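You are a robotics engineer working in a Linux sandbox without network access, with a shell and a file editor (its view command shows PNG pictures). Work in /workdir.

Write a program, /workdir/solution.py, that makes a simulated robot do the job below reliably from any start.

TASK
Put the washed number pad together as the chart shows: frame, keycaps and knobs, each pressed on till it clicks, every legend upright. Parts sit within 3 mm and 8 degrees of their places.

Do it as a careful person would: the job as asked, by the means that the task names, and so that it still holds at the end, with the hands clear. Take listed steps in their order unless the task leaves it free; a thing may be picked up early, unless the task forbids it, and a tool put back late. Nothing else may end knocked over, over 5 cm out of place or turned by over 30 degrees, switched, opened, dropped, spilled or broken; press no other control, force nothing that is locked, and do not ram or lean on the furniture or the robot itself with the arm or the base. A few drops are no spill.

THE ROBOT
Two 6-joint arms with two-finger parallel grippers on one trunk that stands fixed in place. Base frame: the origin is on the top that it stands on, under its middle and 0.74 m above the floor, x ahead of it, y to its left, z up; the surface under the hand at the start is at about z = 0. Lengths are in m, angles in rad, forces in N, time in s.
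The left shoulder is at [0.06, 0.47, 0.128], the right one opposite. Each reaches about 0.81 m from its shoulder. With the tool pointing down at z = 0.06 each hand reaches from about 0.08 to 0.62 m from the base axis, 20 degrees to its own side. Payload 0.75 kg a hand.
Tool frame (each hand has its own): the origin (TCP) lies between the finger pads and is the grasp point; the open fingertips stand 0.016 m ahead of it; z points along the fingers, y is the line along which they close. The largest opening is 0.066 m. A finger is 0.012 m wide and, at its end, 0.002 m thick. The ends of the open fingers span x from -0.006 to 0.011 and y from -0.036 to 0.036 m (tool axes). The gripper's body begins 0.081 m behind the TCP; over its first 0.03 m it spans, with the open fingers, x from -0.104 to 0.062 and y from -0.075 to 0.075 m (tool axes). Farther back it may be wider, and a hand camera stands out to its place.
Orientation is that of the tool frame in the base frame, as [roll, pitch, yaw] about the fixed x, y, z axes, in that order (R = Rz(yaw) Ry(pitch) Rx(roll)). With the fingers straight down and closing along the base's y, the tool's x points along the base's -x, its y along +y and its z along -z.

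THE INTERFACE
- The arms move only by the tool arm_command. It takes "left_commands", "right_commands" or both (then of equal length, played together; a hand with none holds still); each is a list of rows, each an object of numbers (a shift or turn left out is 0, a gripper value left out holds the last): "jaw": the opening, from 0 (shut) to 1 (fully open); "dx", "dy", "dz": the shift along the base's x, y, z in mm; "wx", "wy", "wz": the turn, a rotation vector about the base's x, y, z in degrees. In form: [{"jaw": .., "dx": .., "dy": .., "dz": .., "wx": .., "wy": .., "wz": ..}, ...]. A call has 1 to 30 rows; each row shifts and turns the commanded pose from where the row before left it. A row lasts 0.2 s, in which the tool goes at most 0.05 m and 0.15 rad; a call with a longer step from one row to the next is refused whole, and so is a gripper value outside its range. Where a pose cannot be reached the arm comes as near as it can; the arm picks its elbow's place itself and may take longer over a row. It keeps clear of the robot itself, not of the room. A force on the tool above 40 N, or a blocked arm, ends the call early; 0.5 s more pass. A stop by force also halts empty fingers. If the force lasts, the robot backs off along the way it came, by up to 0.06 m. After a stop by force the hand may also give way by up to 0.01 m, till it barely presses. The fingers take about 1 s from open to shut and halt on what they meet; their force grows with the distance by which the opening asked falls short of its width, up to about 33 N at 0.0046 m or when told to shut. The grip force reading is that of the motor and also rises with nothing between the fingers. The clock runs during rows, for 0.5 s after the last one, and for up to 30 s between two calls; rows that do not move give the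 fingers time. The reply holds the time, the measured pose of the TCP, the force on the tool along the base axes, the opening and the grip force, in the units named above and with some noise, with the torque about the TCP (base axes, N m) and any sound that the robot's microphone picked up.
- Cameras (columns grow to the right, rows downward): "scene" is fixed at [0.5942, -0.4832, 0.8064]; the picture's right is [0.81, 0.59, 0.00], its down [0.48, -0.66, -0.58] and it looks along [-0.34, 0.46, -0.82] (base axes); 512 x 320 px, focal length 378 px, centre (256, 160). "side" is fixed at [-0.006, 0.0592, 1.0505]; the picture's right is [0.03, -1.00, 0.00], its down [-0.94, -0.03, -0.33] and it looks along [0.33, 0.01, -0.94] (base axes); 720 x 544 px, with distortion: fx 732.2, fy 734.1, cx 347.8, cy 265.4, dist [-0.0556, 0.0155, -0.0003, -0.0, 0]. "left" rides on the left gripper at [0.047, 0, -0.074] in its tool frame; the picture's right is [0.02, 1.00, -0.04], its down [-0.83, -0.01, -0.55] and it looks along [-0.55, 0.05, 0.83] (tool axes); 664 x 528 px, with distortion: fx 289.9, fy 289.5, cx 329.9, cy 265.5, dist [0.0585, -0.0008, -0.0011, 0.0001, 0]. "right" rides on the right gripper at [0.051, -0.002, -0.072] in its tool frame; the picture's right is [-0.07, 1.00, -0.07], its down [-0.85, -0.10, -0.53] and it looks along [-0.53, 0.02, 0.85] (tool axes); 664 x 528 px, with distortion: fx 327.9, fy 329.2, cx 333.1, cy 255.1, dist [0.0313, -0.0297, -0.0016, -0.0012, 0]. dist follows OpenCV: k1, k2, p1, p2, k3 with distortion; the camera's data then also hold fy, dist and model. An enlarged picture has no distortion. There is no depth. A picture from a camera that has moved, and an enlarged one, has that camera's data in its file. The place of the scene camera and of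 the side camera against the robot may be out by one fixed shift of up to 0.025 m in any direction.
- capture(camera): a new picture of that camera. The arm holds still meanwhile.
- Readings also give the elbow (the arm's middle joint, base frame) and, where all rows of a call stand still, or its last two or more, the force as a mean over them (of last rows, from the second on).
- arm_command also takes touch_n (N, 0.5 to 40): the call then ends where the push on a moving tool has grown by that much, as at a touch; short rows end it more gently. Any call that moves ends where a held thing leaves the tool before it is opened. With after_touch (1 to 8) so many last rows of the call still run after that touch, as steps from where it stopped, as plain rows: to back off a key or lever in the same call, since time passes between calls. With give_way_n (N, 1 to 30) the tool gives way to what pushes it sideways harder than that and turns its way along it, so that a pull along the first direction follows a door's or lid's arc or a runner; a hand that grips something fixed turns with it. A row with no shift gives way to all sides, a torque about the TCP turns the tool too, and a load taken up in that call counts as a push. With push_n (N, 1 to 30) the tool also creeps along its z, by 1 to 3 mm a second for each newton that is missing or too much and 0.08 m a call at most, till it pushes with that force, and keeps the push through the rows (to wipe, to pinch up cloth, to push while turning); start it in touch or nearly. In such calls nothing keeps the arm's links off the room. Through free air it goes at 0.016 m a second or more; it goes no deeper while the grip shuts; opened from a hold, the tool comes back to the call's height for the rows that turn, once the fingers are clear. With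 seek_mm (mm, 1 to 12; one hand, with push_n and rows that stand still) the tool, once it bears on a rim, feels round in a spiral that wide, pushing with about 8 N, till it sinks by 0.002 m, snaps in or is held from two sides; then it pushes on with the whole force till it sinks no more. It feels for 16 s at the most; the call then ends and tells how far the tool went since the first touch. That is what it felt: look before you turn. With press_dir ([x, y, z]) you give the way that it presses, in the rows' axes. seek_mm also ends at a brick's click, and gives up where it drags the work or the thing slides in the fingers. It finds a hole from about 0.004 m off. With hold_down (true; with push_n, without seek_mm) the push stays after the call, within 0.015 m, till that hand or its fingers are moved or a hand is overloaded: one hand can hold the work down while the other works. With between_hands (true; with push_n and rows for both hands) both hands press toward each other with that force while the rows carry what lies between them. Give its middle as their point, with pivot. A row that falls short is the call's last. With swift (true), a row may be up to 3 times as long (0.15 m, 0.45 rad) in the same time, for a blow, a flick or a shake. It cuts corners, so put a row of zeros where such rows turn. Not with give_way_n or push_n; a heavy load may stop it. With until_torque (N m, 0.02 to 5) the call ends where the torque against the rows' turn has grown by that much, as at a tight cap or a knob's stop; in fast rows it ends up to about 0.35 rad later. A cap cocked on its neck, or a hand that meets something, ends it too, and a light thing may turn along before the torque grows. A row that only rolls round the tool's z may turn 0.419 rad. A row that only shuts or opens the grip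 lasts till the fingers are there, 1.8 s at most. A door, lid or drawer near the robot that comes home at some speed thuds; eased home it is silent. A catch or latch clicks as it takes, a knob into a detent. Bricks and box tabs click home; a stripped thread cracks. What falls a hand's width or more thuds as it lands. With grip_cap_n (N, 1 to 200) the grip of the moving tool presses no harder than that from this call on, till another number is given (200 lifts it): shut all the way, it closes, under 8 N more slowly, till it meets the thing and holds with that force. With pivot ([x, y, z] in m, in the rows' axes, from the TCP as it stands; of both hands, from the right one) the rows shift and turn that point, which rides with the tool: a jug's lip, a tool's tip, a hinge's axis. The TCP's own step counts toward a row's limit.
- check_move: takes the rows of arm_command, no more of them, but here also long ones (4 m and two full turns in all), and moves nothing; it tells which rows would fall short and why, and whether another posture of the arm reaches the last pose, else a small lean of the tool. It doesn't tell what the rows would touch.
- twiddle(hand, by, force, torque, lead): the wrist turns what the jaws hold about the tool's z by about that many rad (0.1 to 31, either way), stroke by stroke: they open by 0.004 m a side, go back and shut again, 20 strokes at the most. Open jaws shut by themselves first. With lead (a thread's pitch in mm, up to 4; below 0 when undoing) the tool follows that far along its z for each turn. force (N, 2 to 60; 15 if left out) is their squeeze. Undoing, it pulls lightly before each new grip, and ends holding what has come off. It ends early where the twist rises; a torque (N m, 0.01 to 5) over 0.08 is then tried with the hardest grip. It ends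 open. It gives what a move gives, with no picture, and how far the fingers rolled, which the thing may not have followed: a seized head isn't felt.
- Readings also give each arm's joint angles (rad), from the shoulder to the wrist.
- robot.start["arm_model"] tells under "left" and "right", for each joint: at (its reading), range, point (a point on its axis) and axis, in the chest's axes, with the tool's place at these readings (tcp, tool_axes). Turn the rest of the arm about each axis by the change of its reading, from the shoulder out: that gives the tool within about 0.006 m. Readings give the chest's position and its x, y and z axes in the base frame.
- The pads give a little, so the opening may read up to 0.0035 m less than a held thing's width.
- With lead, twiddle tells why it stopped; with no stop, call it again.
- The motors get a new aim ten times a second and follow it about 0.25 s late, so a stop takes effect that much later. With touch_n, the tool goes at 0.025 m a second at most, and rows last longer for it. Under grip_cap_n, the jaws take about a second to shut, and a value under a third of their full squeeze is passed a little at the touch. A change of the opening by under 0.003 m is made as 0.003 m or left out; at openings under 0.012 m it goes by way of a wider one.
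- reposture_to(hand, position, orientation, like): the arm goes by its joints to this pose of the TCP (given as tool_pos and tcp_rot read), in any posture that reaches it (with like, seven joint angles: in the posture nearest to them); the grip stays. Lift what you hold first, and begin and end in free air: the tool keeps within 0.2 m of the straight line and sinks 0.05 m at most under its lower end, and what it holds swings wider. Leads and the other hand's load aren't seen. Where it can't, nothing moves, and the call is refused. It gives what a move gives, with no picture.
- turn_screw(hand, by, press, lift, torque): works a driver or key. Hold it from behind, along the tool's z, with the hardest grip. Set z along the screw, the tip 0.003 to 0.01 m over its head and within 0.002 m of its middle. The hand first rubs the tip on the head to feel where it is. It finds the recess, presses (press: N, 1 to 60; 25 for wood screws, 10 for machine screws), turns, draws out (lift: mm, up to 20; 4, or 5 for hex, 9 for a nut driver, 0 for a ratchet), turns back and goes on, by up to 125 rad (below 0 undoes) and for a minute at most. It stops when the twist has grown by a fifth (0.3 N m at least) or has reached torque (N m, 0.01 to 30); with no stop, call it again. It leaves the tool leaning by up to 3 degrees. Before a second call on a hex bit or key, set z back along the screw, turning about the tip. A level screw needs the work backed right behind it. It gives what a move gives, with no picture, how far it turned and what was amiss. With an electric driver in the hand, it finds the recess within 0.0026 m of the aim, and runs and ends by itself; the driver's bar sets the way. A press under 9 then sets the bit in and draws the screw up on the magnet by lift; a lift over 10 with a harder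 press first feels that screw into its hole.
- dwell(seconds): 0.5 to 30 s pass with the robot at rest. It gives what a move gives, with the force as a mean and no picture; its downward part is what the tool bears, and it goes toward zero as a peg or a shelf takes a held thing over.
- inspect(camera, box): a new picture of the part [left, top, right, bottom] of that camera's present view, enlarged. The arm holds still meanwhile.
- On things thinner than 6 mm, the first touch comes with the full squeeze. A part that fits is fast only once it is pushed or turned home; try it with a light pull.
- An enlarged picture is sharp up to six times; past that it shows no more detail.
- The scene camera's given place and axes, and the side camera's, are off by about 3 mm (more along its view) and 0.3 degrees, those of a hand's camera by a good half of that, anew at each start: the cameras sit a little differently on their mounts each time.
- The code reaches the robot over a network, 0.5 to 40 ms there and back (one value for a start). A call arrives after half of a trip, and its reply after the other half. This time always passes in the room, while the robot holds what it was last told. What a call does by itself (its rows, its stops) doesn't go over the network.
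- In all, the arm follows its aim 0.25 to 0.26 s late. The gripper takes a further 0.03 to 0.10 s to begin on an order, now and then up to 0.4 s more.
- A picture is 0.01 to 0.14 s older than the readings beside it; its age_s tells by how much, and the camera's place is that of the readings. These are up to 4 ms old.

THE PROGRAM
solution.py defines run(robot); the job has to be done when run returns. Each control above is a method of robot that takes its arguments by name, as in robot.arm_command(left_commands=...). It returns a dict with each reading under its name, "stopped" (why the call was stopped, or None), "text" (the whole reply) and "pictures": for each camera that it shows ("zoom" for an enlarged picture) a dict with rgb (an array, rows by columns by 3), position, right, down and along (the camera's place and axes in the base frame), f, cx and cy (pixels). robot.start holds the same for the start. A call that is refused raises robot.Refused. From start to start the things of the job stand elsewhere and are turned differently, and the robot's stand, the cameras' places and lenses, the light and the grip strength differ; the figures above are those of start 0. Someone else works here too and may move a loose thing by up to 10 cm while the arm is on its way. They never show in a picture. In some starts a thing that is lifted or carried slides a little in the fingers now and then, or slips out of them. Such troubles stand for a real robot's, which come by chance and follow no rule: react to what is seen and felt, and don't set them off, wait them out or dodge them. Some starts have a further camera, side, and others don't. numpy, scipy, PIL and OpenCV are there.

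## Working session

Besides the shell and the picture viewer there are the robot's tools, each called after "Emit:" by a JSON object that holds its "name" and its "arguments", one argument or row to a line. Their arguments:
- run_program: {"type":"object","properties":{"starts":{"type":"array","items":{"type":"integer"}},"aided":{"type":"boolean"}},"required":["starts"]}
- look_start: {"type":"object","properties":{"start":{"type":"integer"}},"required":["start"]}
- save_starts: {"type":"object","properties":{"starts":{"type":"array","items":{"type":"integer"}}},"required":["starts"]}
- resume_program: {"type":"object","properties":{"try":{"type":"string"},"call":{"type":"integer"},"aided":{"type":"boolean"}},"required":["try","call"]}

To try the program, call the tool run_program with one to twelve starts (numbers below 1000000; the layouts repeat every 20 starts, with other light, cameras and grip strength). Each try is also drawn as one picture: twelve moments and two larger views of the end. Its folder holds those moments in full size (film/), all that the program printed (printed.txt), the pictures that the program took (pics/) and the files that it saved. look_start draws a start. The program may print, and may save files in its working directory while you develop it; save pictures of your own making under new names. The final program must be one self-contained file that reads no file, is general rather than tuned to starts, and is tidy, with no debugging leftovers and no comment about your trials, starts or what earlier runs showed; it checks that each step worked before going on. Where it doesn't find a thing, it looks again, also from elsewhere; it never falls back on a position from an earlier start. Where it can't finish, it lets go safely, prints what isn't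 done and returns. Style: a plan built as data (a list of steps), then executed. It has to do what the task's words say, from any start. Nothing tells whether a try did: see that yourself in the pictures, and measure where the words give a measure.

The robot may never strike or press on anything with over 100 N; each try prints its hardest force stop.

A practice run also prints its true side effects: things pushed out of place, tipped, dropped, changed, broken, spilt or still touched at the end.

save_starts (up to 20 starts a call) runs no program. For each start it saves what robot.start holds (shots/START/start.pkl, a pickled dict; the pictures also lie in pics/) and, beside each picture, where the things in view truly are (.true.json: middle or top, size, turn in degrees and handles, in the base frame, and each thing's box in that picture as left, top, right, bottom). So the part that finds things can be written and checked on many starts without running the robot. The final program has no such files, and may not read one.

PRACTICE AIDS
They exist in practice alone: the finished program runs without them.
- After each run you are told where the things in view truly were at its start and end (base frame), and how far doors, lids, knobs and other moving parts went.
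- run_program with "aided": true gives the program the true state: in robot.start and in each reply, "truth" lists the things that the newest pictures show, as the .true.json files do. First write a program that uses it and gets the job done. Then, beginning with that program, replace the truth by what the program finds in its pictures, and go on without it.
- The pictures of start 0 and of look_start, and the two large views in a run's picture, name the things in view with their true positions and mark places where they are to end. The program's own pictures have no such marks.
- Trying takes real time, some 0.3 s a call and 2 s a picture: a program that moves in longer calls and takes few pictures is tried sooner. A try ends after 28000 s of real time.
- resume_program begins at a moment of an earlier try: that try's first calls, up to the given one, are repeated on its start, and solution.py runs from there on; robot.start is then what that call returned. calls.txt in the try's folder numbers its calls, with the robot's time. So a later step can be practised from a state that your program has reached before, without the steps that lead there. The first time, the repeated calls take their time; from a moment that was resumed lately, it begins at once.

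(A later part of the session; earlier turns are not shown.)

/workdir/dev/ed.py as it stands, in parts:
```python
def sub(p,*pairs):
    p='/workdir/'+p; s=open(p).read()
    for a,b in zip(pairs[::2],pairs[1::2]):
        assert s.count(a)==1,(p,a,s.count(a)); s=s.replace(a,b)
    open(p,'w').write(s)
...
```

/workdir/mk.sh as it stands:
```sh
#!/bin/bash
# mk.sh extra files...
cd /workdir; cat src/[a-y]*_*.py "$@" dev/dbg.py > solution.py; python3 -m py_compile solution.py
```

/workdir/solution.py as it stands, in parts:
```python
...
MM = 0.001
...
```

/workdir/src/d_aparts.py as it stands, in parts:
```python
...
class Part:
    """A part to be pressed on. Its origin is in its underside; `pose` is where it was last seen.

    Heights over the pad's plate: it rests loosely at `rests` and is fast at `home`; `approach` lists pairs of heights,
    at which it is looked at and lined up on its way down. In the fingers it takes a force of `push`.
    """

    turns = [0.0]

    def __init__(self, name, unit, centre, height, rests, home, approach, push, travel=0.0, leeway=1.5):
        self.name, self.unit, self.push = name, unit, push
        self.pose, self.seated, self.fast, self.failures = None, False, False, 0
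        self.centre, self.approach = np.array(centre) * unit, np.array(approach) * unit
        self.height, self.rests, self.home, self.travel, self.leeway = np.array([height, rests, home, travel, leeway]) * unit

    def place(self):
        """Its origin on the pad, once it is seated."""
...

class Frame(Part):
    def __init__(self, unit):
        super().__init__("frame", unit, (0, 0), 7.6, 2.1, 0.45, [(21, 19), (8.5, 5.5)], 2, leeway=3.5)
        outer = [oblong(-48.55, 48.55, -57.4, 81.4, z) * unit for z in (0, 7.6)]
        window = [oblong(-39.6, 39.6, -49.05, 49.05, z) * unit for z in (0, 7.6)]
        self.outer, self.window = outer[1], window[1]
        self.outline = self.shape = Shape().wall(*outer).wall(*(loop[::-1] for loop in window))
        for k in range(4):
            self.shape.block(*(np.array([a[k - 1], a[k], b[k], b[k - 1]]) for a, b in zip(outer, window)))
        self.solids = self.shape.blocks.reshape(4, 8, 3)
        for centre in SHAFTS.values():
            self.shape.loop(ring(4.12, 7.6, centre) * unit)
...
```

```bash
cd /workdir && cat src/e_room.py src/f_survey.py; cat dev/dbg.py dev/x6.py dev/n.sh dev/show.py dev/ed.py; grep -n "lean_rise" -r dev/src_v2 | head
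```

```text
# ---------------------------------------------------------------- keeping clear

class Room:
    """What stands in the arms' way: the chart, the walls, the camera pole, the arms' own bases, and the pad."""

    POLE = np.array([0.02, 0.0])
    CHART_SLOPE = 60 * DEG
    WAYS = ring(1, n=72)[np.r_[0:4, 50:72]]

    def __init__(self):
        self.table = 0.0
        self.chart, self.chart_width = None, 0.0
        self.bounds = np.ones(len(self.WAYS))
        self.pad = None

    def from_chart(self, points):
        if self.chart is None:
            return np.ones(points.shape[:-1])
        x, y, z = np.moveaxis(act(inv(self.chart), points), -1, 0)
        sides = np.array([z * np.cos(self.CHART_SLOPE) - x * np.sin(self.CHART_SLOPE),
                          abs(y) - self.chart_width / 2, z - 0.63 * self.chart_width])
        return sides.max(0)

    def from_walls(self, points):
        """Walls may stand beyond the table, ahead and to the right; a sill may jut out over its far edge."""
        return (self.bounds - 0.05 * self.WAYS[:, 0] - points @ self.WAYS.T).min(-1)

    def from_robot(self, arm, points):
        def from_post(middle, radius, height):
            return np.maximum(norm(points[..., :2] - middle) - radius, points[..., 2] - height)

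        leaning = self.POLE - np.maximum(points[..., 2:] - 0.1, 0) * [0.2, 0]
        return np.min([from_post(self.POLE, 0.045, 0.11), from_post(leaning, 0.03, 1),
                       from_post(arm.shoulder[:2], 0.075, 0.17)], 0)

    def from_pad(self, points):
        if self.pad is None:
            return np.ones(points.shape[:-1])
        return (abs(act(inv(self.pad), points) - [0, 0.012, -0.03]) - [0.05, 0.07, 0.05]).max(-1)

    def clearances(self, arm, q, load=()):
        """How far hand, forearm and load (points in the tool frame) are from furniture, the robot and the pad."""
        points = act(arm.fk(q), np.vstack([HAND, *load]))
        forearm = np.linspace(*arm.elbow_and_wrist(q), 6)
        furniture = min(self.from_chart(points).min(), self.from_chart(forearm).min() - 0.04, self.from_walls(points).min())
        return np.array([furniture, self.from_robot(arm, points).min(), self.from_pad(points).min()])

    def routes(self, arm, start, goal, load=()):
        """Yields free paths between two postures: round the shoulder, with ever larger detours."""
        def polar(q):
            x, y, z = act(arm.fk(q), TIP) - arm.shoulder
            return np.array([q[0] + wrap(np.arctan2(y, x) - q[0]), np.hypot(x, y), z])

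        def along(u, detour):
            heading, radius, z = a + (b - a) * u + np.r_[0, detour] * np.sin(np.pi * min(2 * u, 2 - 2 * u, 0.5))
            R = arm.fk(start + (goal - start) * u)[:3, :3]
            return pose(R, arm.shoulder + rz(heading) @ [radius, 0, z]) @ shift(*-TIP)

        a, b = polar(start), polar(goal)
        ends = np.minimum(self.clearances(arm, start, load), self.clearances(arm, goal, load))
        wanted = np.minimum(ends - 2 * MM, [0.03, 0.025, 0.008])
        detours = [(out, up) for out in (0, -0.03, -0.07, -0.12, -0.2, 0.04, 0.1) for up in (0, 0.02, 0.05, 0.1, 0.2)]
        for detour in sorted(detours, key=lambda d: abs(d[0]) + 2 * d[1]):
            shares = np.linspace(0, 1, 33)
            poses = [along(u, detour) for u in shares]
            postures = [arm.ik(T) for T in poses[1:-1]]
            if all(arm.reaches(q, 0.5) and np.all(self.clearances(arm, q, load) > wanted) for q in postures):
                rows = np.cumsum([0] + [max(norm((B - A)[:3, 3]) / 0.036, norm(rotvec(B[:3, :3] @ A[:3, :3].T)) / 0.13)
                                        for A, B in zip(poses, poses[1:])])
                count = int(rows[-1]) + 1
                stops = np.r_[np.arange(1, count), count - np.array([0.4, 0.1, 0])] * rows[-1] / count
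                yield [arm.ik(along(u, detour)) for u in np.interp(stops, rows, shares)]

    def route(self, arm, T, load=(), then=()):
        """The first free path to T that the robot itself accepts, also with the poses that are to follow."""
        for _, path in zip(range(4), self.routes(arm, arm.joints(), arm.ik(T), load)):
            if arm.accepts(path + [arm.ik(after) for after in then]):
                return path
        return None


# ---------------------------------------------------------------- finding things from above

def tint(rgb):
    """How red and how blue each pixel is against its green."""
    logs = np.log(rgb + 6)
    return logs[..., ::2] - logs[..., 1:2]


def disc(radius):
    return cv2.getStructuringElement(cv2.MORPH_ELLIPSE, (2 * int(radius) + 1,) * 2)


class Mosaic:
    """Views laid together on a level plane. `red` and `blue` are tints against the table's."""

    GRAIN = 2 * MM

    def __init__(self, views, z):
        x, y = np.meshgrid(np.arange(-0.1, 0.72, self.GRAIN), np.arange(-0.62, 0.62, self.GRAIN), indexing="ij")
        self.points = np.dstack([x, y, np.full_like(x, z)])
        layers, steepest = np.zeros((*x.shape, 3), np.float32), np.zeros(x.shape)
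        for view in views:
            px = view.project(self.points)
            steep = sample(view.clear, px, cv2.BORDER_CONSTANT) / norm(view.pose[:3, 3] - self.points)
            better = steep > steepest
            rgb = cv2.blur(view.rgb, (3, 3))
            layers[better] = sample(np.dstack([tint(rgb) - view.arm.table_tint, cv2.dilate(view.rgb[..., 0], disc(2))]), px)[better]
            steepest[better] = steep[better]
        self.red, self.blue, self.glow = np.moveaxis(layers, -1, 0)
        self.bare = (steepest > 0) & (self.red + self.blue < 0.17) & (self.red < 0.3)
        self.covered = (steepest > 0) & ~self.bare

    def peak(self, score):
        at = np.unravel_index(score.argmax(), score.shape)
        return score[at], self.points[at]

    def switches(self):
        """How plainly a field of small red spots on a dark ground shows, and its middle."""
        spots = (self.red > 0.7) & (cv2.morphologyEx(self.glow, cv2.MORPH_TOPHAT, disc(3)) > 0.3 * self.glow)
        return self.peak(cv2.GaussianBlur(spots.astype(np.float32), (0, 0), 0.03 / self.GRAIN))

    def chart(self):
        """The pose of the middle of the chart's lower edge, and its width, or None."""
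        row, column = np.indices(self.bare.shape, np.float32)
        before_print = np.roll(cv2.blur((self.red > 0.7).astype(np.float32), (60, 50)), -25, 0) > 0.02
        before_print = (0.6 + 0.4 * before_print) * (self.points[..., 0] > 0.25)
        best = (0.2, None)
        for slope in np.tan(np.arange(-30, 30.1, 0.5) * DEG):
            skewed = np.dstack([column, row - slope * self.points[..., 1] / self.GRAIN])
            bare, covered = (sample(mask.astype(np.float32), skewed, cv2.BORDER_CONSTANT) for mask in (self.bare, self.covered))
            edge = np.mean([np.roll(bare, n, 0) * np.roll(covered, -n, 0) for n in (1, 2, 4, 7, 10, 13)], 0)
            score, middle = self.peak(cv2.blur(edge, (200, 1), borderType=cv2.BORDER_CONSTANT) * before_print)
            if score > best[0]:
                best = (score, slope, middle, np.roll(covered, -5, 0)[self.points[:, 0, 0] == middle[0]])
        if best[1] is None:
            return None
        _, slope, middle, behind = best
        _, labels = cv2.connectedComponents(cv2.morphologyEx((behind > 0.5).astype(np.uint8), cv2.MORPH_CLOSE, np.ones((1, 5))))
        y = self.points[0, :, 1]
        ends = y[np.isin(labels[0], labels[0, abs(y - middle[1]) < 0.18]) & (labels[0] > 0)][[0, -1]]
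        ends = np.clip(ends, middle[1] + np.array([-0.26, 0.2]), middle[1] + np.array([-0.2, 0.26]))
        centre = [middle[0] - slope * ends.mean(), ends.mean(), middle[2]]
        return pose(rz(np.arctan(slope)), centre), np.ptp(ends) * np.hypot(1, slope)

    def table_bounds(self):
        """How far the bare table is seen to reach along each of Room.WAYS."""
        bare = cv2.morphologyEx(self.bare.astype(np.uint8), cv2.MORPH_OPEN, disc(6))[::3, ::3] > 0
        return (self.points[::3, ::3][bare] @ Room.WAYS.T).max(0)

    def frame(self, frame, allowed):
        """The rough pose of the blue frame, or None."""
        blue = ((self.blue - np.maximum(self.red, 0) > 0.3) & allowed).astype(np.float32)
        found = []
        for yaw in np.arange(0, 360, 6) * DEG:
            stencil = np.zeros((121, 121), np.float32)
            for loop, value in ((frame.outer * 1.15, -0.4), (frame.outer, 1), (frame.window, -0.4)):
                cv2.fillConvexPoly(stencil, np.round((loop @ rz(yaw).T)[:, 1::-1] / self.GRAIN + 60).astype(np.int32), value)
            score, middle = self.peak(cv2.filter2D(blue, -1, stencil / (stencil > 0).sum(), borderType=cv2.BORDER_CONSTANT))
            found.append((score, pose(rz(yaw), middle)))
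        score, T = max(found, key=lambda item: item[0])
        return T if score > 0.35 else None

    def blobs(self, allowed):
        """Places where a small part may lie: small things on the table, and small bright ones on anything else."""
        bright = self.glow > 1.7 * cv2.morphologyEx(self.glow, cv2.MORPH_OPEN, disc(7)) + 5
        places = []
        for mask, least in ((cv2.morphologyEx(self.covered.astype(np.uint8), cv2.MORPH_OPEN, disc(1)), 30),
                            (cv2.dilate((bright & self.covered).astype(np.uint8), disc(1)), 8)):
            _, _, stats, centres = cv2.connectedComponentsWithStats(mask * allowed)
            for area, (column, row) in zip(stats[:, 4], centres):
                if least < area < 400:
                    place = self.points[0, 0] + np.array([row, column, 0]) * self.GRAIN
                    if all(norm(place - other) > 14 * MM for other in places):
                        places.append(place)
        return places


def identify(view, place, parts):
    """Which of these caps and knobs stands upright near that place: (how surely, part, pose), or None."""
    found, outlines = [], {}
    for part in parts:
        if isinstance(part, Cap):
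            kind = tuple(part.stretch)
            if kind not in outlines:
                yaws = np.arange(0, 180 if any(kind) else 90, 6) * DEG
                outlines[kind] = locate(view, part.outline, shift(*place), yaws, 8 * MM)[0]
            likeness, T = part.read(view, outlines[kind])
            found.append((likeness, part, T))
        else:
            T, share = locate(view, part.rim, shift(*place), [0], 8 * MM)
            found.append((min(share, part.likeness(view, T)) - 0.15, part, T))
    sureness, part, T = max(found, key=lambda item: item[0])
    top = act(T, part.height * UP)
    T = shift(*(view.on_plane(view.project(top), place[2] + part.height) - top)) @ T
    return (sureness, part, T) if sureness > 0.6 else None


# ---- development layer
import pickle, time, traceback
class Spy:
    def __init__(s,robot):
        s._r=robot; s.start=robot.start; s.Refused=robot.Refused; s.log=[]; s.n=0; s.truth=robot.start.get('truth'); s.tag=None; s.f=open('notes.txt','w')
    def __getattr__(s,name):
        def call(**k):
            r=getattr(s._r,name)(**k); s.n+=1
            if r.get('truth'): s.truth=r['truth']
            extra=[l for l in r['text'].split('\n') if not l.startswith(('t:','left_','right_','chest','taken','stops so far')) and 'joints allow' not in l and 'times;' not in l]
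            if (extra or r['stopped']) and not (name=='check_move' and 'short' not in r['text']): note('  ',name,r['stopped'],extra)
            s.log.append(dict(n=s.n,name=name,tag=s.tag,args=k,read={a:b for a,b in r.items() if a not in('pictures','truth')},pic={c:{a:b for a,b in p.items() if a!='rgb'} for c,p in r.get('pictures',{}).items()}))
            return r
        return call
    def thing(s,name): return [t for t in s.truth if t['name'].startswith(name)][0]
def fmt(a):
    if isinstance(a,np.ndarray): return '['+' '.join('%.1f'%v for v in a.ravel())+']'
    return '%.2f'%a if isinstance(a,(float,np.floating)) else str(a)
def note(*a): SPY.f.write('[%d] '%SPY.n+' '.join(map(fmt,a))+'\n'); SPY.f.flush()
def six(T): return np.r_[T[:3,3]/MM,rotvec(T[:3,:3])/DEG]
_look=Arm.picture
def look(self,*a,**k):
    v=_look(self,*a,**k); v.entry=SPY.log[-1]; v.entry.update(pose=v.pose.copy(),tool=self.tool(),q=self.joints()-self.offsets,lens=self.lens.copy(),arm=self.name,gap=self.gap(),fits=[]); return v
Arm.picture=look
_fit=fit
def fit(views,shape,T,*a,**k):
    T,share=_fit(views,shape,T,*a,**k)
    for v in views: v.entry['fits'].append((dict(vars(shape)),T,share)); v.entry['clear']=zlib.compress(v.clear.tobytes()); v.entry['pose']=v.pose.copy()
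    return T,share
_settle=Arm.settle
def settle(self,T,*a,**k):
    n=SPY.n; p=k.get('point',TIP); b=self.miss(T,p); _settle(self,T,*a,**k); note('    settle',b/MM,'->',self.miss(T,p)/MM,rotvec(T[:3,:3]@self.tool()[:3,:3].T)/DEG,SPY.n-n)
Arm.settle=settle
_run=run
def run(robot):
    global SPY
    SPY=Spy(robot); t0=time.time()
    try: _run(SPY)
    except Exception: note(traceback.format_exc()); print(traceback.format_exc()[-600:])
    note('real',time.time()-t0,'cpu',time.process_time())
    dump()
_ls=least_squares
def least_squares(*a,**k):
    r=_ls(*a,**k); note('cal',r.x[:12]/DEG,r.x[12:15]/MM,r.x[15]/DEG,r.x[16]*100,'n',(len(r.fun)-12)//6,'rms',r.fun[12:].reshape(-1,6).std(0)); return r
LAST=[0]
_locate=locate
def locate(view,shape,T,*a,**k):
    P,s=_locate(view,shape,T,*a,**k)
    LAST[0]=s
    if SPY.tag is None and s<.8: note('   loc',len(shape.ends),s,six(inv(T)@P))
    return P,s
_print=print
def print(*a): note('!!',*a)
def wrapm(cls,name,pre=None,post=None):
    f=getattr(cls,name)
    def g(self,*a,**k):
        if pre: pre(self,*a)
        r=f(self,*a,**k)
        if post: post(self,r,*a)
        return r
    setattr(cls,name,g)
def _job(s,*a):
    global JOB; JOB=s; s.cur=None
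wrapm(Job,'survey',_job)
def dump(): pickle.dump(dict(log=SPY.log,start={k:v for k,v in SPY.start.items() if k!='pictures'}),open('log.pkl','wb'))
def _mount(s,n): SPY.tag=n; s.cur=s.parts[n]; note('=====',n,'t',time.process_time())
wrapm(Job,'mount',_mount)
def _stock0(s,V):
    s._tag=SPY.tag; SPY.tag='quiet'
    for v in V: v.entry.update(pose=v.pose.copy(),tag='tile' if s._tag is None else 'tile%d'%SPY.n,tint=v.arm.table_tint,unit=s.unit,table=s.room.table,room=dict(vars(s.room)))
def _stock1(s,r,V):
    SPY.tag=s._tag; note('stock missing',[p.name for p in s.loose() if p.pose is None],'s',s.unit/MM)
    for v in V: v.entry['fits']=[]
wrapm(Job,'take_stock',_stock0,_stock1)
wrapm(Job,'choose',None,lambda s,r,p:note('choose',r[0].arm.name,'at',p.pose[:3,3]/MM,'pt',act(r[0].tool,TIP)/MM,'lean %d'%(r[0].lean/DEG),'cost',r[0].take_cost,r[0].seat_cost,None if r[1] is None else r[1][:2,3]/MM))
def rel(arm): return six(inv(JOB.cur.seat(JOB.room.pad,0)@pose(rz(JOB.held.seat_turn)))@arm.tool()@inv(JOB.held.tool))
def force(arm): return rz(-arm.joints()[0])@arm.read('wrist_force')
wrapm(Arm,'bear',None,lambda s,r,T,f,*a:note('    bear',f,rz(-s.joints()[0])@-s.miss(T)/MM,'F',force(s)))
wrapm(Arm,'press',None,lambda s,r,T,f,*a:note('    pressed',rz(-s.joints()[0])@-s.miss(T)/MM,'F',force(s),'drift',s.drift/DEG))
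wrapm(Arm,'open_to',None,lambda s,r,g:note('    gap',g/MM,s.gap()/MM))
wrapm(Job,'on_seat',None,lambda s,r,p,T:note('  on_seat',r,six(inv(p.seat(s.room.pad,0))@T)*np.r_[[MM/s.unit]*3,1,1,1]))
def _see0(s,arm,p,*a): s._was=p.pose
wrapm(Job,'see',_see0,lambda s,r,arm,p,*a:note('   see',r,six(inv(s._was)@p.pose),'share',LAST[0]))
def _pad0(s,*a): s._was=s.room.pad
wrapm(Job,'see_pad',_pad0,lambda s,r,*a:note('   pad',r,six(inv(s._was)@s.room.pad),'share',LAST[0]))
def run(robot):
    J=Job(robot); J.survey()
    J.TRIES=3
    for n in J.parts:
        J.mount(n)
        if not J.parts[n].fast and (n=='frame' or J.parts[n].pose is None): break
    _print('not fast',[p.name for p in J.parts.values() if not p.fast])
    for a in J.arms: J.park(a)
#!/bin/bash
# n.sh RUN [grep -v pattern]
sed -e 's/arm_command stopped in row.*limit at \([0-9]*\) N.*measured one'"'"'/STOP \1/' -e 's/arm_command None //' -e 's/   */ /g' /workdir/runs/$1/notes.txt | grep -v -E "${2:-zzzz}" | cut -c1-150
from t import *
# show.py RUN COLS WIDTH n n n ...  (n with suffix r = raw)
D=load(sys.argv[1]); E={e['n']:e for e in D['log']}; L=[]
for a in sys.argv[4:]:
    n=int(a.rstrip('r'))
    while 'p' not in E[n]: n-=1
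    e=E[n]; v=mkview(e['p'],e.get('pose')); items=[]
    if e.get('fits') and not a.endswith('r'):
        v.clear=np.frombuffer(zlib.decompress(e['clear']),np.uint8).reshape(v.clear.shape); last={}
        for d,T,sh in e['fits']:
            S=Shape(); S.__dict__.update(d); k=len(S.ends)
            if k not in last or sh>last[k][2]-.05: last[k]=(S,T,sh)
        items=[x[:2] for x in last.values()]
    im=draw(v,items,min(2.2,230/np.percentile(v.rgb,98))); cv2.putText(im,str(n),(5,28),0,1,(0,255,255),2); L.append(im)
w=int(sys.argv[3]); mont(L,int(sys.argv[2]),'/workdir/v/m.png',w,int(w*528/664))
def sub(p,*pairs):
    p='/workdir/'+p; s=open(p).read()
    for a,b in zip(pairs[::2],pairs[1::2]):
        assert s.count(a)==1,(p,a,s.count(a)); s=s.replace(a,b)
    open(p,'w').write(s)
def between(p,a,b,new):
    p='/workdir/'+p; s=open(p).read(); i=s.index(a); j=s.index(b,i) if b else len(s); open(p,'w').write(s[:i]+new+s[j:])
dev/src_v2/d_aparts.py:54:    lean_rise = 4 * MM
dev/src_v2/d_aparts.py:160:    lean_rise = 7 * MM
dev/src_v2/h_job.py:53:                        grip = Grip(arm, point + abs(np.sin(lean)) * part.lean_rise * UP, yaw + skew * DEG, lean, width)
```

```bash
cd /workdir/dev && python3 - <<'E'
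from ed import *
sub('src/d_aparts.py',"    turns = [0.0]\n","    turns, lean_rise = [0.0], 4 * MM\n",
"class Frame(Part):\n","class Frame(Part):\n    lean_rise = 7 * MM\n\n")
E
cd .. && bash mk.sh dev/x6.py; python3 -m pyflakes solution.py 2>&1 | head
```

```text
python3.13: No module named pyflakes
```

Emit:
{"name": "run_program", "arguments": {
  "starts": [10,17]
}}

```text
start 10: the program ran to its end; ended at 1137 s after 1234 calls; force stops 0; side effects: none; picture: runs/015_start10/film.png
truly, at the start (base frame, m): number pad middle [0.304, -0.05, 0.017], turned -92.0 degrees; top frame middle [0.333, 0.098, 0.002], turned -161.0 degrees; num lock keycap middle [0.174, -0.326, 0.004], turned -9.0 degrees; divide keycap middle [0.339, -0.402, 0.004], turned -58.0 degrees; times keycap middle [0.162, 0.163, 0.004], turned 14.0 degrees; minus keycap middle [0.184, -0.124, 0.004], turned 90.0 degrees; seven keycap middle [0.233, -0.416, 0.004], turned 25.0 degrees; eight keycap middle [0.456, -0.413, 0.004], turned 78.0 degrees; nine keycap middle [0.331, -0.209, 0.004], turned 127.0 degrees; plus keycap middle [0.181, 0.341, 0.004], turned 53.0 degrees; four keycap middle [0.265, -0.125, 0.004], turned -37.0 degrees; five keycap middle [0.229, 0.03, 0.004], turned -150.0 degrees; six keycap middle [0.12, 0.259, 0.004], turned 70.0 degrees; one keycap middle [0.094, -0.129, 0.004], turned -57.0 degrees; two keycap middle [0.154, 0.023, 0.004], turned 36.0 degrees; three keycap middle [0.173, 0.209, 0.004], turned -112.0 degrees
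truly, at the end (base frame, m): number pad middle [0.296, -0.016, 0.017], turned -99.0 degrees; top frame middle [0.296, -0.016, 0.023], turned -99.0 degrees; num lock keycap middle [0.324, 0.007, 0.031], turned 81.0 degrees; divide keycap middle [0.321, -0.011, 0.031], turned 81.0 degrees; times keycap middle [0.319, -0.029, 0.031], turned 82.0 degrees; minus keycap middle [0.316, -0.047, 0.031], turned 81.0 degrees; seven keycap middle [0.306, 0.01, 0.031], turned 81.0 degrees; eight keycap middle [0.304, -0.008, 0.031], turned 81.0 degrees; nine keycap middle [0.301, -0.026, 0.031], turned 82.0 degrees; plus keycap middle [0.289, -0.043, 0.031], turned 81.0 degrees; four keycap middle [0.288, 0.012, 0.031], turned 81.0 degrees; five keycap middle [0.286, -0.005, 0.031], turned 81.0 degrees; six keycap middle [0.283, -0.023, 0.031], turned 81.0 degrees; one keycap middle [0.271, 0.015, 0.031], turned 81.0 degrees; two keycap middle [0.268, -0.003, 0.031], turned 81.0 degrees; three keycap middle [0.265, -0.021, 0.031], turned 81.0 degrees
not fast ['Del', 'left knob', 'right knob']

start 17: the program ran to its end; ended at 1230 s after 1253 calls; force stops 0; side effects: none; picture: runs/015_start17/film.png
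truly, at the start (base frame, m): number pad middle [0.355, -0.02, 0.01], turned 83.0 degrees; top frame middle [0.257, 0.216, -0.005], turned -180.0 degrees; num lock keycap middle [0.371, 0.293, -0.003], turned 110.0 degrees; divide keycap middle [0.23, -0.33, -0.003], turned -45.0 degrees; times keycap middle [0.331, -0.12, -0.003], turned 97.0 degrees; minus keycap middle [0.245, -0.009, -0.003], turned 128.0 degrees; seven keycap middle [0.142, -0.024, -0.003], turned -127.0 degrees; eight keycap middle [0.257, -0.424, -0.003], turned 53.0 degrees; nine keycap middle [0.086, -0.07, -0.003], turned -42.0 degrees; plus keycap middle [0.358, -0.169, -0.003], turned -15.0 degrees; four keycap middle [0.176, 0.003, -0.003], turned 30.0 degrees; five keycap middle [0.141, -0.3, -0.003], turned -126.0 degrees; six keycap middle [0.386, 0.186, -0.003], turned -166.0 degrees; one keycap middle [0.142, 0.212, -0.003], turned -41.0 degrees; two keycap middle [0.365, -0.33, -0.003], turned -16.0 degrees; three keycap middle [0.392, 0.366, -0.003], turned 66.0 degrees
truly, at the end (base frame, m): number pad middle [0.349, -0.039, 0.01], turned 85.0 degrees; top frame middle [0.349, -0.039, 0.016], turned 85.0 degrees; num lock keycap middle [0.322, -0.064, 0.024], turned -95.0 degrees; divide keycap middle [0.323, -0.046, 0.024], turned -95.0 degrees; times keycap middle [0.325, -0.029, 0.024], turned -94.0 degrees; minus keycap middle [0.326, -0.011, 0.024], turned -95.0 degrees; seven keycap middle [0.34, -0.066, 0.024], turned -94.0 degrees; eight keycap middle [0.341, -0.048, 0.024], turned -95.0 degrees; nine keycap middle [0.343, -0.03, 0.024], turned -95.0 degrees; plus keycap middle [0.353, -0.013, 0.024], turned -95.0 degrees; four keycap middle [0.358, -0.067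, 0.024], turned -94.0 degrees; five keycap middle [0.359, -0.049, 0.024], turned -94.0 degrees; six keycap middle [0.361, -0.031, 0.024], turned -94.0 degrees; one keycap middle [0.376, -0.069, 0.024], turned -96.0 degrees; two keycap middle [0.377, -0.051, 0.024], turned -95.0 degrees; three keycap middle [0.379, -0.033, 0.024], turned -95.0 degrees
not fast ['right knob']
```

View /workdir/runs/015_start17/film.png

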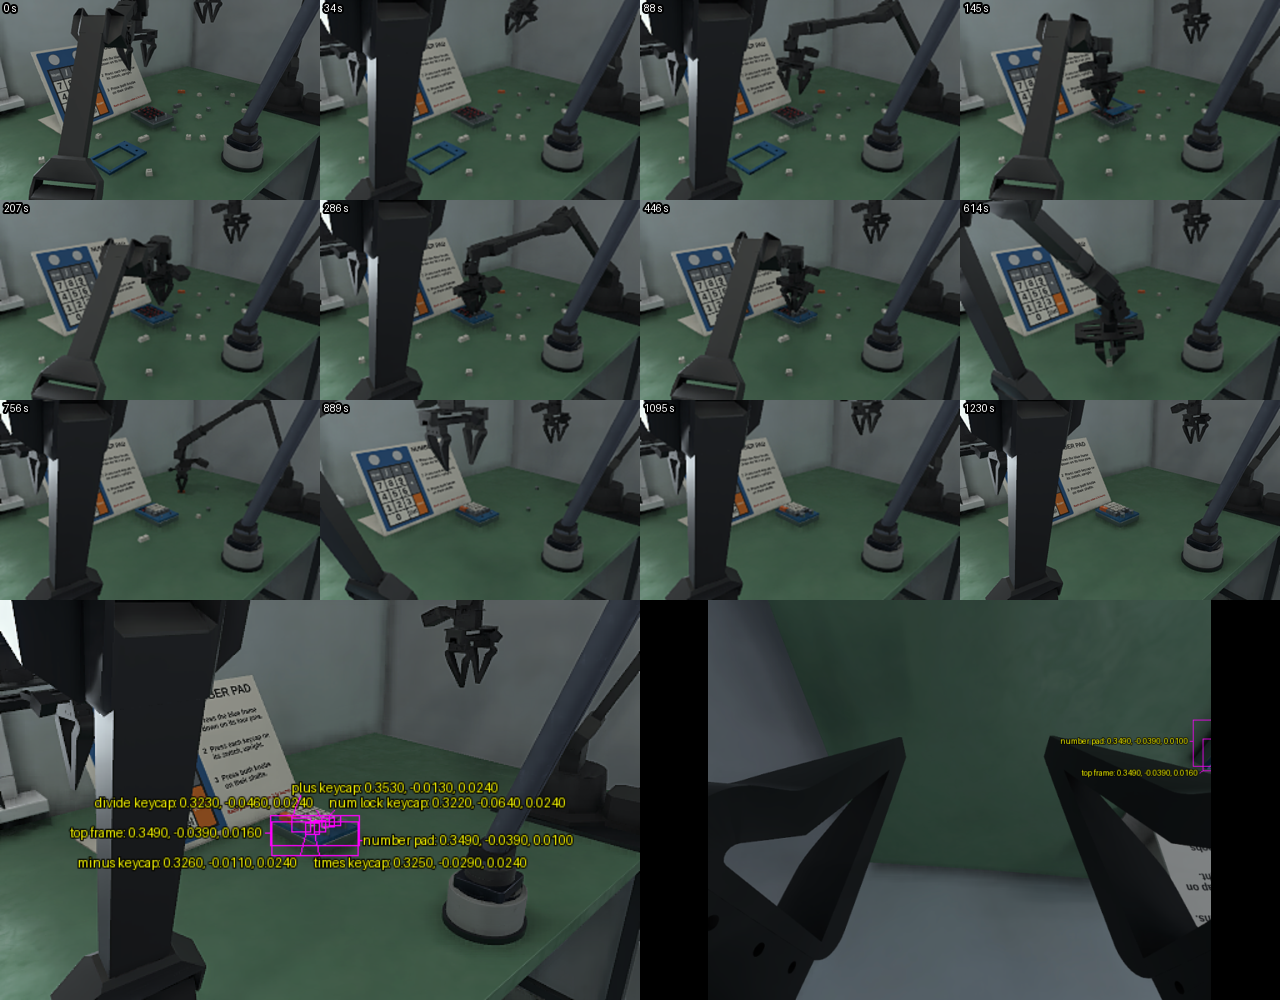

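```bash
cd /workdir && for r in 015_start10 015_start17; do echo $r; bash dev/n.sh $r | grep -E "=====|!!|heard|STOP|real"; done
```

```text
015_start10
[115] ===== frame t 31.69
[161] ['heard: snap']
[166] ===== Num t 34.64
[210] ['heard: snap']
[216] ===== / t 38.39
[240] ['heard: snap']
[246] ===== x t 39.59
[268] ['heard: snap']
[274] ===== - t 41.48
[298] ['heard: snap']
[304] ===== 7 t 43.22
[322] ['heard: snap']
[328] ===== 8 t 44.88
[347] ['heard: snap']
[353] ===== 9 t 46.46
[375] ['heard: snap']
[381] ===== + t 48.12
[475] ['heard: snap']
[481] ===== 4 t 52.06
[501] ['heard: snap']
[507] ===== 5 t 53.87
[531] ['heard: snap']
[537] ===== 6 t 55.47
[560] ['heard: snap']
[566] ===== 1 t 57.45
[590] ['heard: snap']
[596] ===== 2 t 59.42
[623] ['heard: snap']
[629] ===== 3 t 62.14
[672] ['heard: snap']
[678] ===== Enter t 65.39
[702] ['heard: snap']
[708] ===== 0 t 67.17
[880] ['heard: snap']
[885] ===== Del t 74.20
[1039] !! Del sits askew
[1042] !! Del isn't where it was
[1232] !! Del isn't to be seen
[1234] real 1111.62 cpu 118.17
015_start17
[115] ===== frame t 27.82
[163] ['heard: snap']
[168] ===== Num t 31.55
[194] ['heard: snap']
[200] ===== / t 33.22
[224] ['heard: snap']
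[230] ===== x t 34.66
[251] ['heard: snap']
[257] ===== - t 35.94
[284] ['heard: snap']
[290] ===== 7 t 37.87
[317] ['heard: snap']
[323] ===== 8 t 39.77
[346] ['heard: snap']
[352] ===== 9 t 41.96
[378] ['heard: snap']
[384] ===== + t 43.71
[412] ['heard: snap']
[418] ===== 4 t 45.31
[439] ['heard: snap']
[445] ===== 5 t 46.77
[466] ['heard: snap']
[472] ===== 6 t 48.37
[511] ['heard: snap']
[517] ===== 1 t 51.18
[574] ['heard: snap']
[579] ===== 2 t 54.74
[600] ['heard: snap']
[606] ===== 3 t 56.34
[629] ['heard: snap']
[635] ===== Enter t 58.35
[661] ['heard: snap']
[667] ===== 0 t 60.04
[691] ['heard: snap']
[697] ===== Del t 62.00
[724] ['heard: snap']
[730] ===== left knob t 64.02
[733] !! left knob isn't where it was
[836] ['heard: snap']
[841] ===== right knob t 78.11
[867] !! right knob isn't to be seen on its seat
[1059] !! right knob isn't to be seen
[1251] !! right knob isn't to be seen
[1253] real 1153.89 cpu 127.66
```

```bash
cd /workdir && bash dev/n.sh 015_start17 | awk -F'[][]' '$2>=730 && $2<=935'
```

```text
[730] pad True [0.0 -0.6 -0.2 0.0 0.2 -0.1] share 0.85
[730] on_seat True [0.1 0.2 6.7 -0.0 -0.1 0.5]
[730] ===== left knob t 64.02
[730] choose right at [360.5 -450.7 -8.2] pt [0.0 0.0 5.7] lean 0 cost 0.00 0.67 None
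[733] see False [0.0 0.0 0.0 0.0 0.0 0.0] share 0.24
[733] !! left knob isn't where it was
[799] stock missing [] s 0.95
[799] choose right at [359.7 -450.3 -8.2] pt [0.0 0.0 5.7] lean 0 cost 0.00 0.67 None
[802] see True [-1.8 -4.0 3.6 0.0 0.0 0.0] share 0.51
[808] settle [1.1 0.4 0.1] -> [1.0 -0.5 0.6] [-0.1 -0.9 -0.5] 4
[809] gap 0.00 15.40
[814] see True [0.2 0.4 -1.7 0.0 0.0 0.0] share 0.78
[815] pad True [1.7 -0.6 1.0 0.7 -0.1 -0.0] share 0.89
[817] see True [-0.0 -0.1 0.2 0.0 0.0 0.0] share 0.77
[818] pad True [-0.0 -0.1 -0.2 -0.2 0.0 0.0] share 0.85
[819] settle [-1.7 -0.5 -3.2] -> [0.1 0.1 -0.6] [-0.1 -0.2 -0.2] 1
[821] bear 4 [0.2 0.1 -0.7] F [8.2 -0.3 11.7]
[822] pressed [0.2 0.2 -0.6] F [-6.1 0.3 -3.1] drift [0.1 -0.0 0.2 0.0 -0.1 0.1]
[823] gap 18.90 18.60
[826] see True [-0.0 0.2 -0.7 0.0 0.0 0.0] share 0.76
[827] pad True [0.0 0.4 -0.1 0.3 -0.0 -0.1] share 0.87
[827] on_seat True [-0.1 -0.1 9.9 -0.3 0.0 0.1]
[830] pad True [0.1 -0.1 0.0 0.1 -0.0 0.1] share 0.86
[832] settle [-0.8 -0.0 -2.3] -> [0.1 -0.3 0.2] [0.2 0.1 -0.3] 1
[834] bear 4 [0.0 -0.8 -1.6] F [8.2 0.2 12.1]
[835] bear 9 [0.2 -0.8 -1.7] F [6.5 0.0 15.7]
[836] ['heard: snap']
[836] bear 14 [-0.4 -1.1 -2.9] F [9.2 -0.3 17.9]
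[837] pressed [-0.4 -0.9 -2.9] F [5.6 1.0 1.0] drift [0.1 0.0 0.1 -0.3 0.2 0.0]
[840] see True [-0.1 -0.3 0.8 0.0 0.0 0.0] share 0.73
[841] pad True [-0.2 -0.2 0.1 -0.1 0.0 -0.1] share 0.87
[841] on_seat True [0.0 -0.1 9.0 0.1 -0.0 0.1]
[841] ===== right knob t 78.11
[841] choose right at [251.9 -214.2 -8.2] pt [0.0 0.0 5.7] lean 0 cost 0.00 0.67 None
[844] see True [-1.4 -1.1 -0.1 0.0 0.0 0.0] share 0.56
[848] settle [0.8 0.2 -0.9] -> [0.3 0.7 0.8] [0.6 -0.3 0.3] 2
[849] gap 0.00 15.90
[854] see True [0.1 2.1 1.0 0.0 0.0 0.0] share 0.75
[855] pad True [-1.0 -0.1 -0.3 -0.2 -0.3 -0.1] share 0.89
[857] see True [-0.1 -0.3 0.5 0.0 0.0 0.0] share 0.63
[858] pad True [0.1 0.1 -0.0 0.1 0.0 0.0] share 0.89
[860] settle [-0.4 -1.3 -2.7] -> [0.3 0.3 -0.8] [0.6 -0.3 0.0] 2
[862] bear 4 [0.0 0.1 -1.9] F [11.7 0.2 13.8]
[863] pressed [0.1 0.1 -1.8] F [17.4 1.7 4.7] drift [-0.1 -0.1 0.4 0.1 -0.4 -0.3]
[864] gap 19.20 18.60
[867] see False [0.0 0.0 0.0 0.0 0.0 0.0] share 0.37
[867] !! right knob isn't to be seen on its seat
[931] stock missing ['right knob'] s 0.95
```

```bash
cd /workdir && bash dev/n.sh 015_start10 | awk -F'[][]' '$2>=381 && $2<=481'
```

```text
[381] pad True [0.7 0.1 -0.4 -0.0 0.1 -1.1] share 0.88
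[381] on_seat True [0.4 0.1 6.2 -0.3 -0.1 0.5]
[381] ===== + t 48.12
[384] check_move None ["left hand would fall short: row 18, 19, 21, 22 (row 18: the arm would meet the robot's body; short by 0.008 m and 0.07 rad; no
[385] check_move None ["left hand would fall short: row 18, 19, 21, 22 (row 18: the arm would meet the robot's body; short by 0.007 m and 0.035 rad; n
[386] check_move None ["left hand would fall short: row 19, 21, 22 (row 19: the arm would meet the robot's body; short by 0.006 m and 0.035 rad; no cl
[387] check_move None ["left hand would fall short: row 19, 21, 22 (row 19: the arm would meet the robot's body; short by 0.006 m and 0.035 rad; no cl
[388] check_move None ["left hand would fall short: row 9, 11, 12 (row 9: the arm would meet the robot's body; short by 0.008 m and 0.035 rad; no clea
[389] check_move None ["left hand would fall short: row 9, 11, 12 (row 9: the arm would meet the robot's body; short by 0.01 m and 0.035 rad; no clear
[390] check_move None ["left hand would fall short: row 9, 11, 12 (row 9: the arm would meet the robot's body; short by 0.004 m and 0.017 rad; no clea
[391] check_move None ["left hand would fall short: row 9, 11, 12 (row 9: the arm would meet the robot's body; short by 0.005 m and 0.017 rad; no clea
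[392] check_move None ["left hand would fall short: row 18, 19, 21, 22 (row 18: the arm would meet the robot's body; short by 0.008 m and 0.07 rad; no
[393] check_move None ["left hand would fall short: row 18, 19, 21, 22 (row 18: the arm would meet the robot's body; short by 0.009 m and 0.052 rad; n
[394] check_move None ["left hand would fall short: row 19, 21, 22 (row 19: the arm would meet the robot's body; short by 0.007 m and 0.035 rad; no cl
[395] check_move None ["left hand would fall short: row 19, 21, 22 (row 19: the arm would meet the robot's body; short by 0.007 m and 0.035 rad; no cl
[396] check_move None ["left hand would fall short: row 9, 11, 12 (row 9: the arm would meet the robot's body; short by 0.008 m and 0.035 rad; no clea
[397] check_move None ["left hand would fall short: row 9, 11, 12 (row 9: the arm would meet the robot's body; short by 0.01 m and 0.035 rad; no clear
[398] check_move None ["left hand would fall short: row 9, 10, 11, 12 (row 9: the arm would meet the robot's body; short by 0.004 m and 0.017 rad; no 
[399] check_move None ["left hand would fall short: row 10, 12 (row 10: the arm would meet the robot's body; short by 0.006 m and 0.017 rad; no clear 
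[400] check_move None ["left hand would fall short: row 18, 19, 21, 22 (row 18: the arm would meet the robot's body; short by 0.008 m and 0.07 rad; no
[401] check_move None ["left hand would fall short: row 18, 19, 21, 22 (row 18: the arm would meet the robot's body; short by 0.01 m and 0.052 rad; no
[402] check_move None ["left hand would fall short: row 19, 21, 22 (row 19: the arm would meet the robot's body; short by 0.007 m and 0.035 rad; no cl
[403] check_move None ["left hand would fall short: row 19, 20, 21, 22 (row 19: the arm would meet the robot's body; short by 0.007 m and 0.035 rad; n
[404] check_move None ["left hand would fall short: row 9, 11, 12 (row 9: the arm would meet the robot's body; short by 0.007 m and 0.035 rad; no clea
[405] check_move None ["left hand would fall short: row 9, 11, 12 (row 9: the arm would meet the robot's body; short by 0.011 m and 0.035 rad; no clea
[406] check_move None ["left hand would fall short: row 10, 12 (row 10: the arm would meet the robot's body; short by 0.003 m and 0.017 rad; no clear 
[407] check_move None ["left hand would fall short: row 10, 12 (row 10: the arm would meet the robot's body; short by 0.005 m and 0.017 rad; no clear 
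[408] check_move None ["left hand would fall short: row 18, 19, 21, 22 (row 18: the arm would meet the robot's body; short by 0.008 m and 0.07 rad; no
[409] check_move None ["left hand would fall short: row 18, 19, 21, 22 (row 18: the arm would meet the robot's body; short by 0.011 m and 0.07 rad; no
[410] check_move None ["left hand would fall short: row 19, 21, 22 (row 19: the arm would meet the robot's body; short by 0.005 m and 0.035 rad; no cl
[411] check_move None ["left hand would fall short: row 19, 21, 22 (row 19: the arm would meet the robot's body; short by 0.006 m and 0.035 rad; no cl
[412] check_move None ["left hand would fall short: row 10 (row 10: the arm would meet the robot's body; short by 0.016 m and 0.0 rad; no clear postur
[413] check_move None ["left hand would fall short: row 10 (row 10: the arm would meet the robot's body; short by 0.016 m and 0.0 rad; no clear postur
[414] check_move None ["left hand would fall short: row 11 (row 11: the arm would meet the robot's body; short by 0.016 m and 0.0 rad; no clear postur
[415] check_move None ["left hand would fall short: row 11 (row 11: the arm would meet the robot's body; short by 0.016 m and 0.0 rad; no clear postur
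[416] check_move None ["left hand would fall short: row 10, 12, 13 (row 10: the arm would meet the robot's body; short by 0.006 m and 0.035 rad; no cl
[417] check_move None ["left hand would fall short: row 10, 11, 12 (row 10: the arm would meet the robot's body; short by 0.008 m and 0.035 rad; no cl
[418] check_move None ["left hand would fall short: row 12, 13 (row 12: the arm would meet the robot's body; short by 0.026 m and 0.0 rad; no clear po
[419] check_move None ["left hand would fall short: row 12 (row 12: the arm would meet the robot's body; short by 0.027 m and 0.0 rad; no clear postur
[420] check_move None ["left hand would fall short: row 19, 20, 22, 23 (row 19: the arm would meet the robot's body; short by 0.008 m and 0.07 rad; no
[421] check_move None ["left hand would fall short: row 19, 20, 22, 23 (row 19: the arm would meet the robot's body; short by 0.009 m and 0.052 rad; n
[422] check_move None ["left hand would fall short: row 22, 23 (row 22: the arm would meet the robot's body; short by 0.028 m and 0.0 rad; no clear po
[423] check_move None ["left hand would fall short: row 22, 23 (row 22: the arm would meet the robot's body; short by 0.027 m and 0.0 rad; no clear po
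[424] check_move None ["left hand would fall short: row 11, 13, 14 (row 11: the arm would meet the robot's body; short by 0.006 m and 0.035 rad; no cl
[425] check_move None ["left hand would fall short: row 11, 13, 14 (row 11: the arm would meet the robot's body; short by 0.006 m and 0.017 rad; no cl
[426] check_move None ["left hand would fall short: row 12, 13, 14 (row 12: the arm would meet the robot's body; short by 0.003 m and 0.017 rad; no cl
[427] check_move None ["left hand would fall short: row 12, 13, 14 (row 12: the arm would meet the robot's body; short by 0.003 m and 0.017 rad; no cl
[428] choose left at [181.1 341.2 -3.6] pt [0.0 0.0 6.3] lean 0 cost 0.00 inf [180.0 -20.0]
[431] see True [-1.9 4.9 0.8 -0.0 -0.0 0.6] share 0.84
[433] settle [0.3 0.2 -0.3] -> [0.3 0.2 -0.3] [0.3 -0.2 -0.1] 0
[434] gap 0.00 14.30
[441] bear 2 [-0.6 -0.1 -0.5] F [8.3 -0.5 10.5]
[442] pressed [-0.5 -0.4 -0.6] F [-3.6 0.9 -0.2] drift [-0.1 0.2 -0.0 -0.0 0.2 -0.1]
[443] gap 17.80 18.40
[446] see True [-2.1 0.0 -0.8 0.1 0.2 -0.1] share 0.86
[446] choose right at [179.0 -18.1 -4.5] pt [0.0 0.0 6.3] lean 0 cost 0.00 0.40 None
[451] see True [1.0 -1.3 0.9 0.1 0.1 -0.2] share 0.90
[455] settle [-1.0 0.6 -1.7] -> [-0.4 -0.2 -0.0] [1.0 0.1 0.4] 2
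[456] gap 0.00 32.50
[461] see True [-0.4 -0.3 1.1 0.1 0.4 -0.1] share 0.70
[462] pad True [0.1 -0.1 0.4 -0.1 -0.2 -0.0] share 0.90
[464] see True [0.2 -0.1 -0.3 -0.0 0.2 -0.2] share 0.70
[465] pad True [0.4 -0.1 0.4 -0.1 0.0 -0.0] share 0.90
[470] settle [-0.8 -1.3 -3.0] -> [-0.2 -0.5 -0.5] [0.2 0.1 0.5] 5
[472] bear 4 [0.0 -0.2 -0.8] F [-0.9 0.9 11.4]
[473] bear 9 [0.0 -0.0 -0.9] F [7.2 -0.2 16.7]
[474] bear 14 [-0.1 -0.0 -1.0] F [-2.5 0.6 19.7]
[475] ['heard: snap']
[475] bear 19 [-0.3 -0.2 -1.8] F [-1.4 1.0 18.2]
[476] pressed [-0.3 -0.2 -0.5] F [-10.9 -0.6 -2.2] drift [-0.0 0.0 -0.1 0.0 0.2 -0.2]
[477] gap 36.00 36.40
[480] see True [0.3 0.0 -1.5 0.1 -0.1 0.0] share 0.85
[481] pad True [-0.0 0.2 -0.7 0.0 -0.0 -0.4] share 0.90
[481] on_seat True [0.2 0.1 5.9 0.0 -0.1 0.5]
[481] ===== 4 t 52.06
[481] choose right at [263.8 -122.4 -3.6] pt [0.0 0.0 6.3] lean 0 cost 2.00 0.52 None
```

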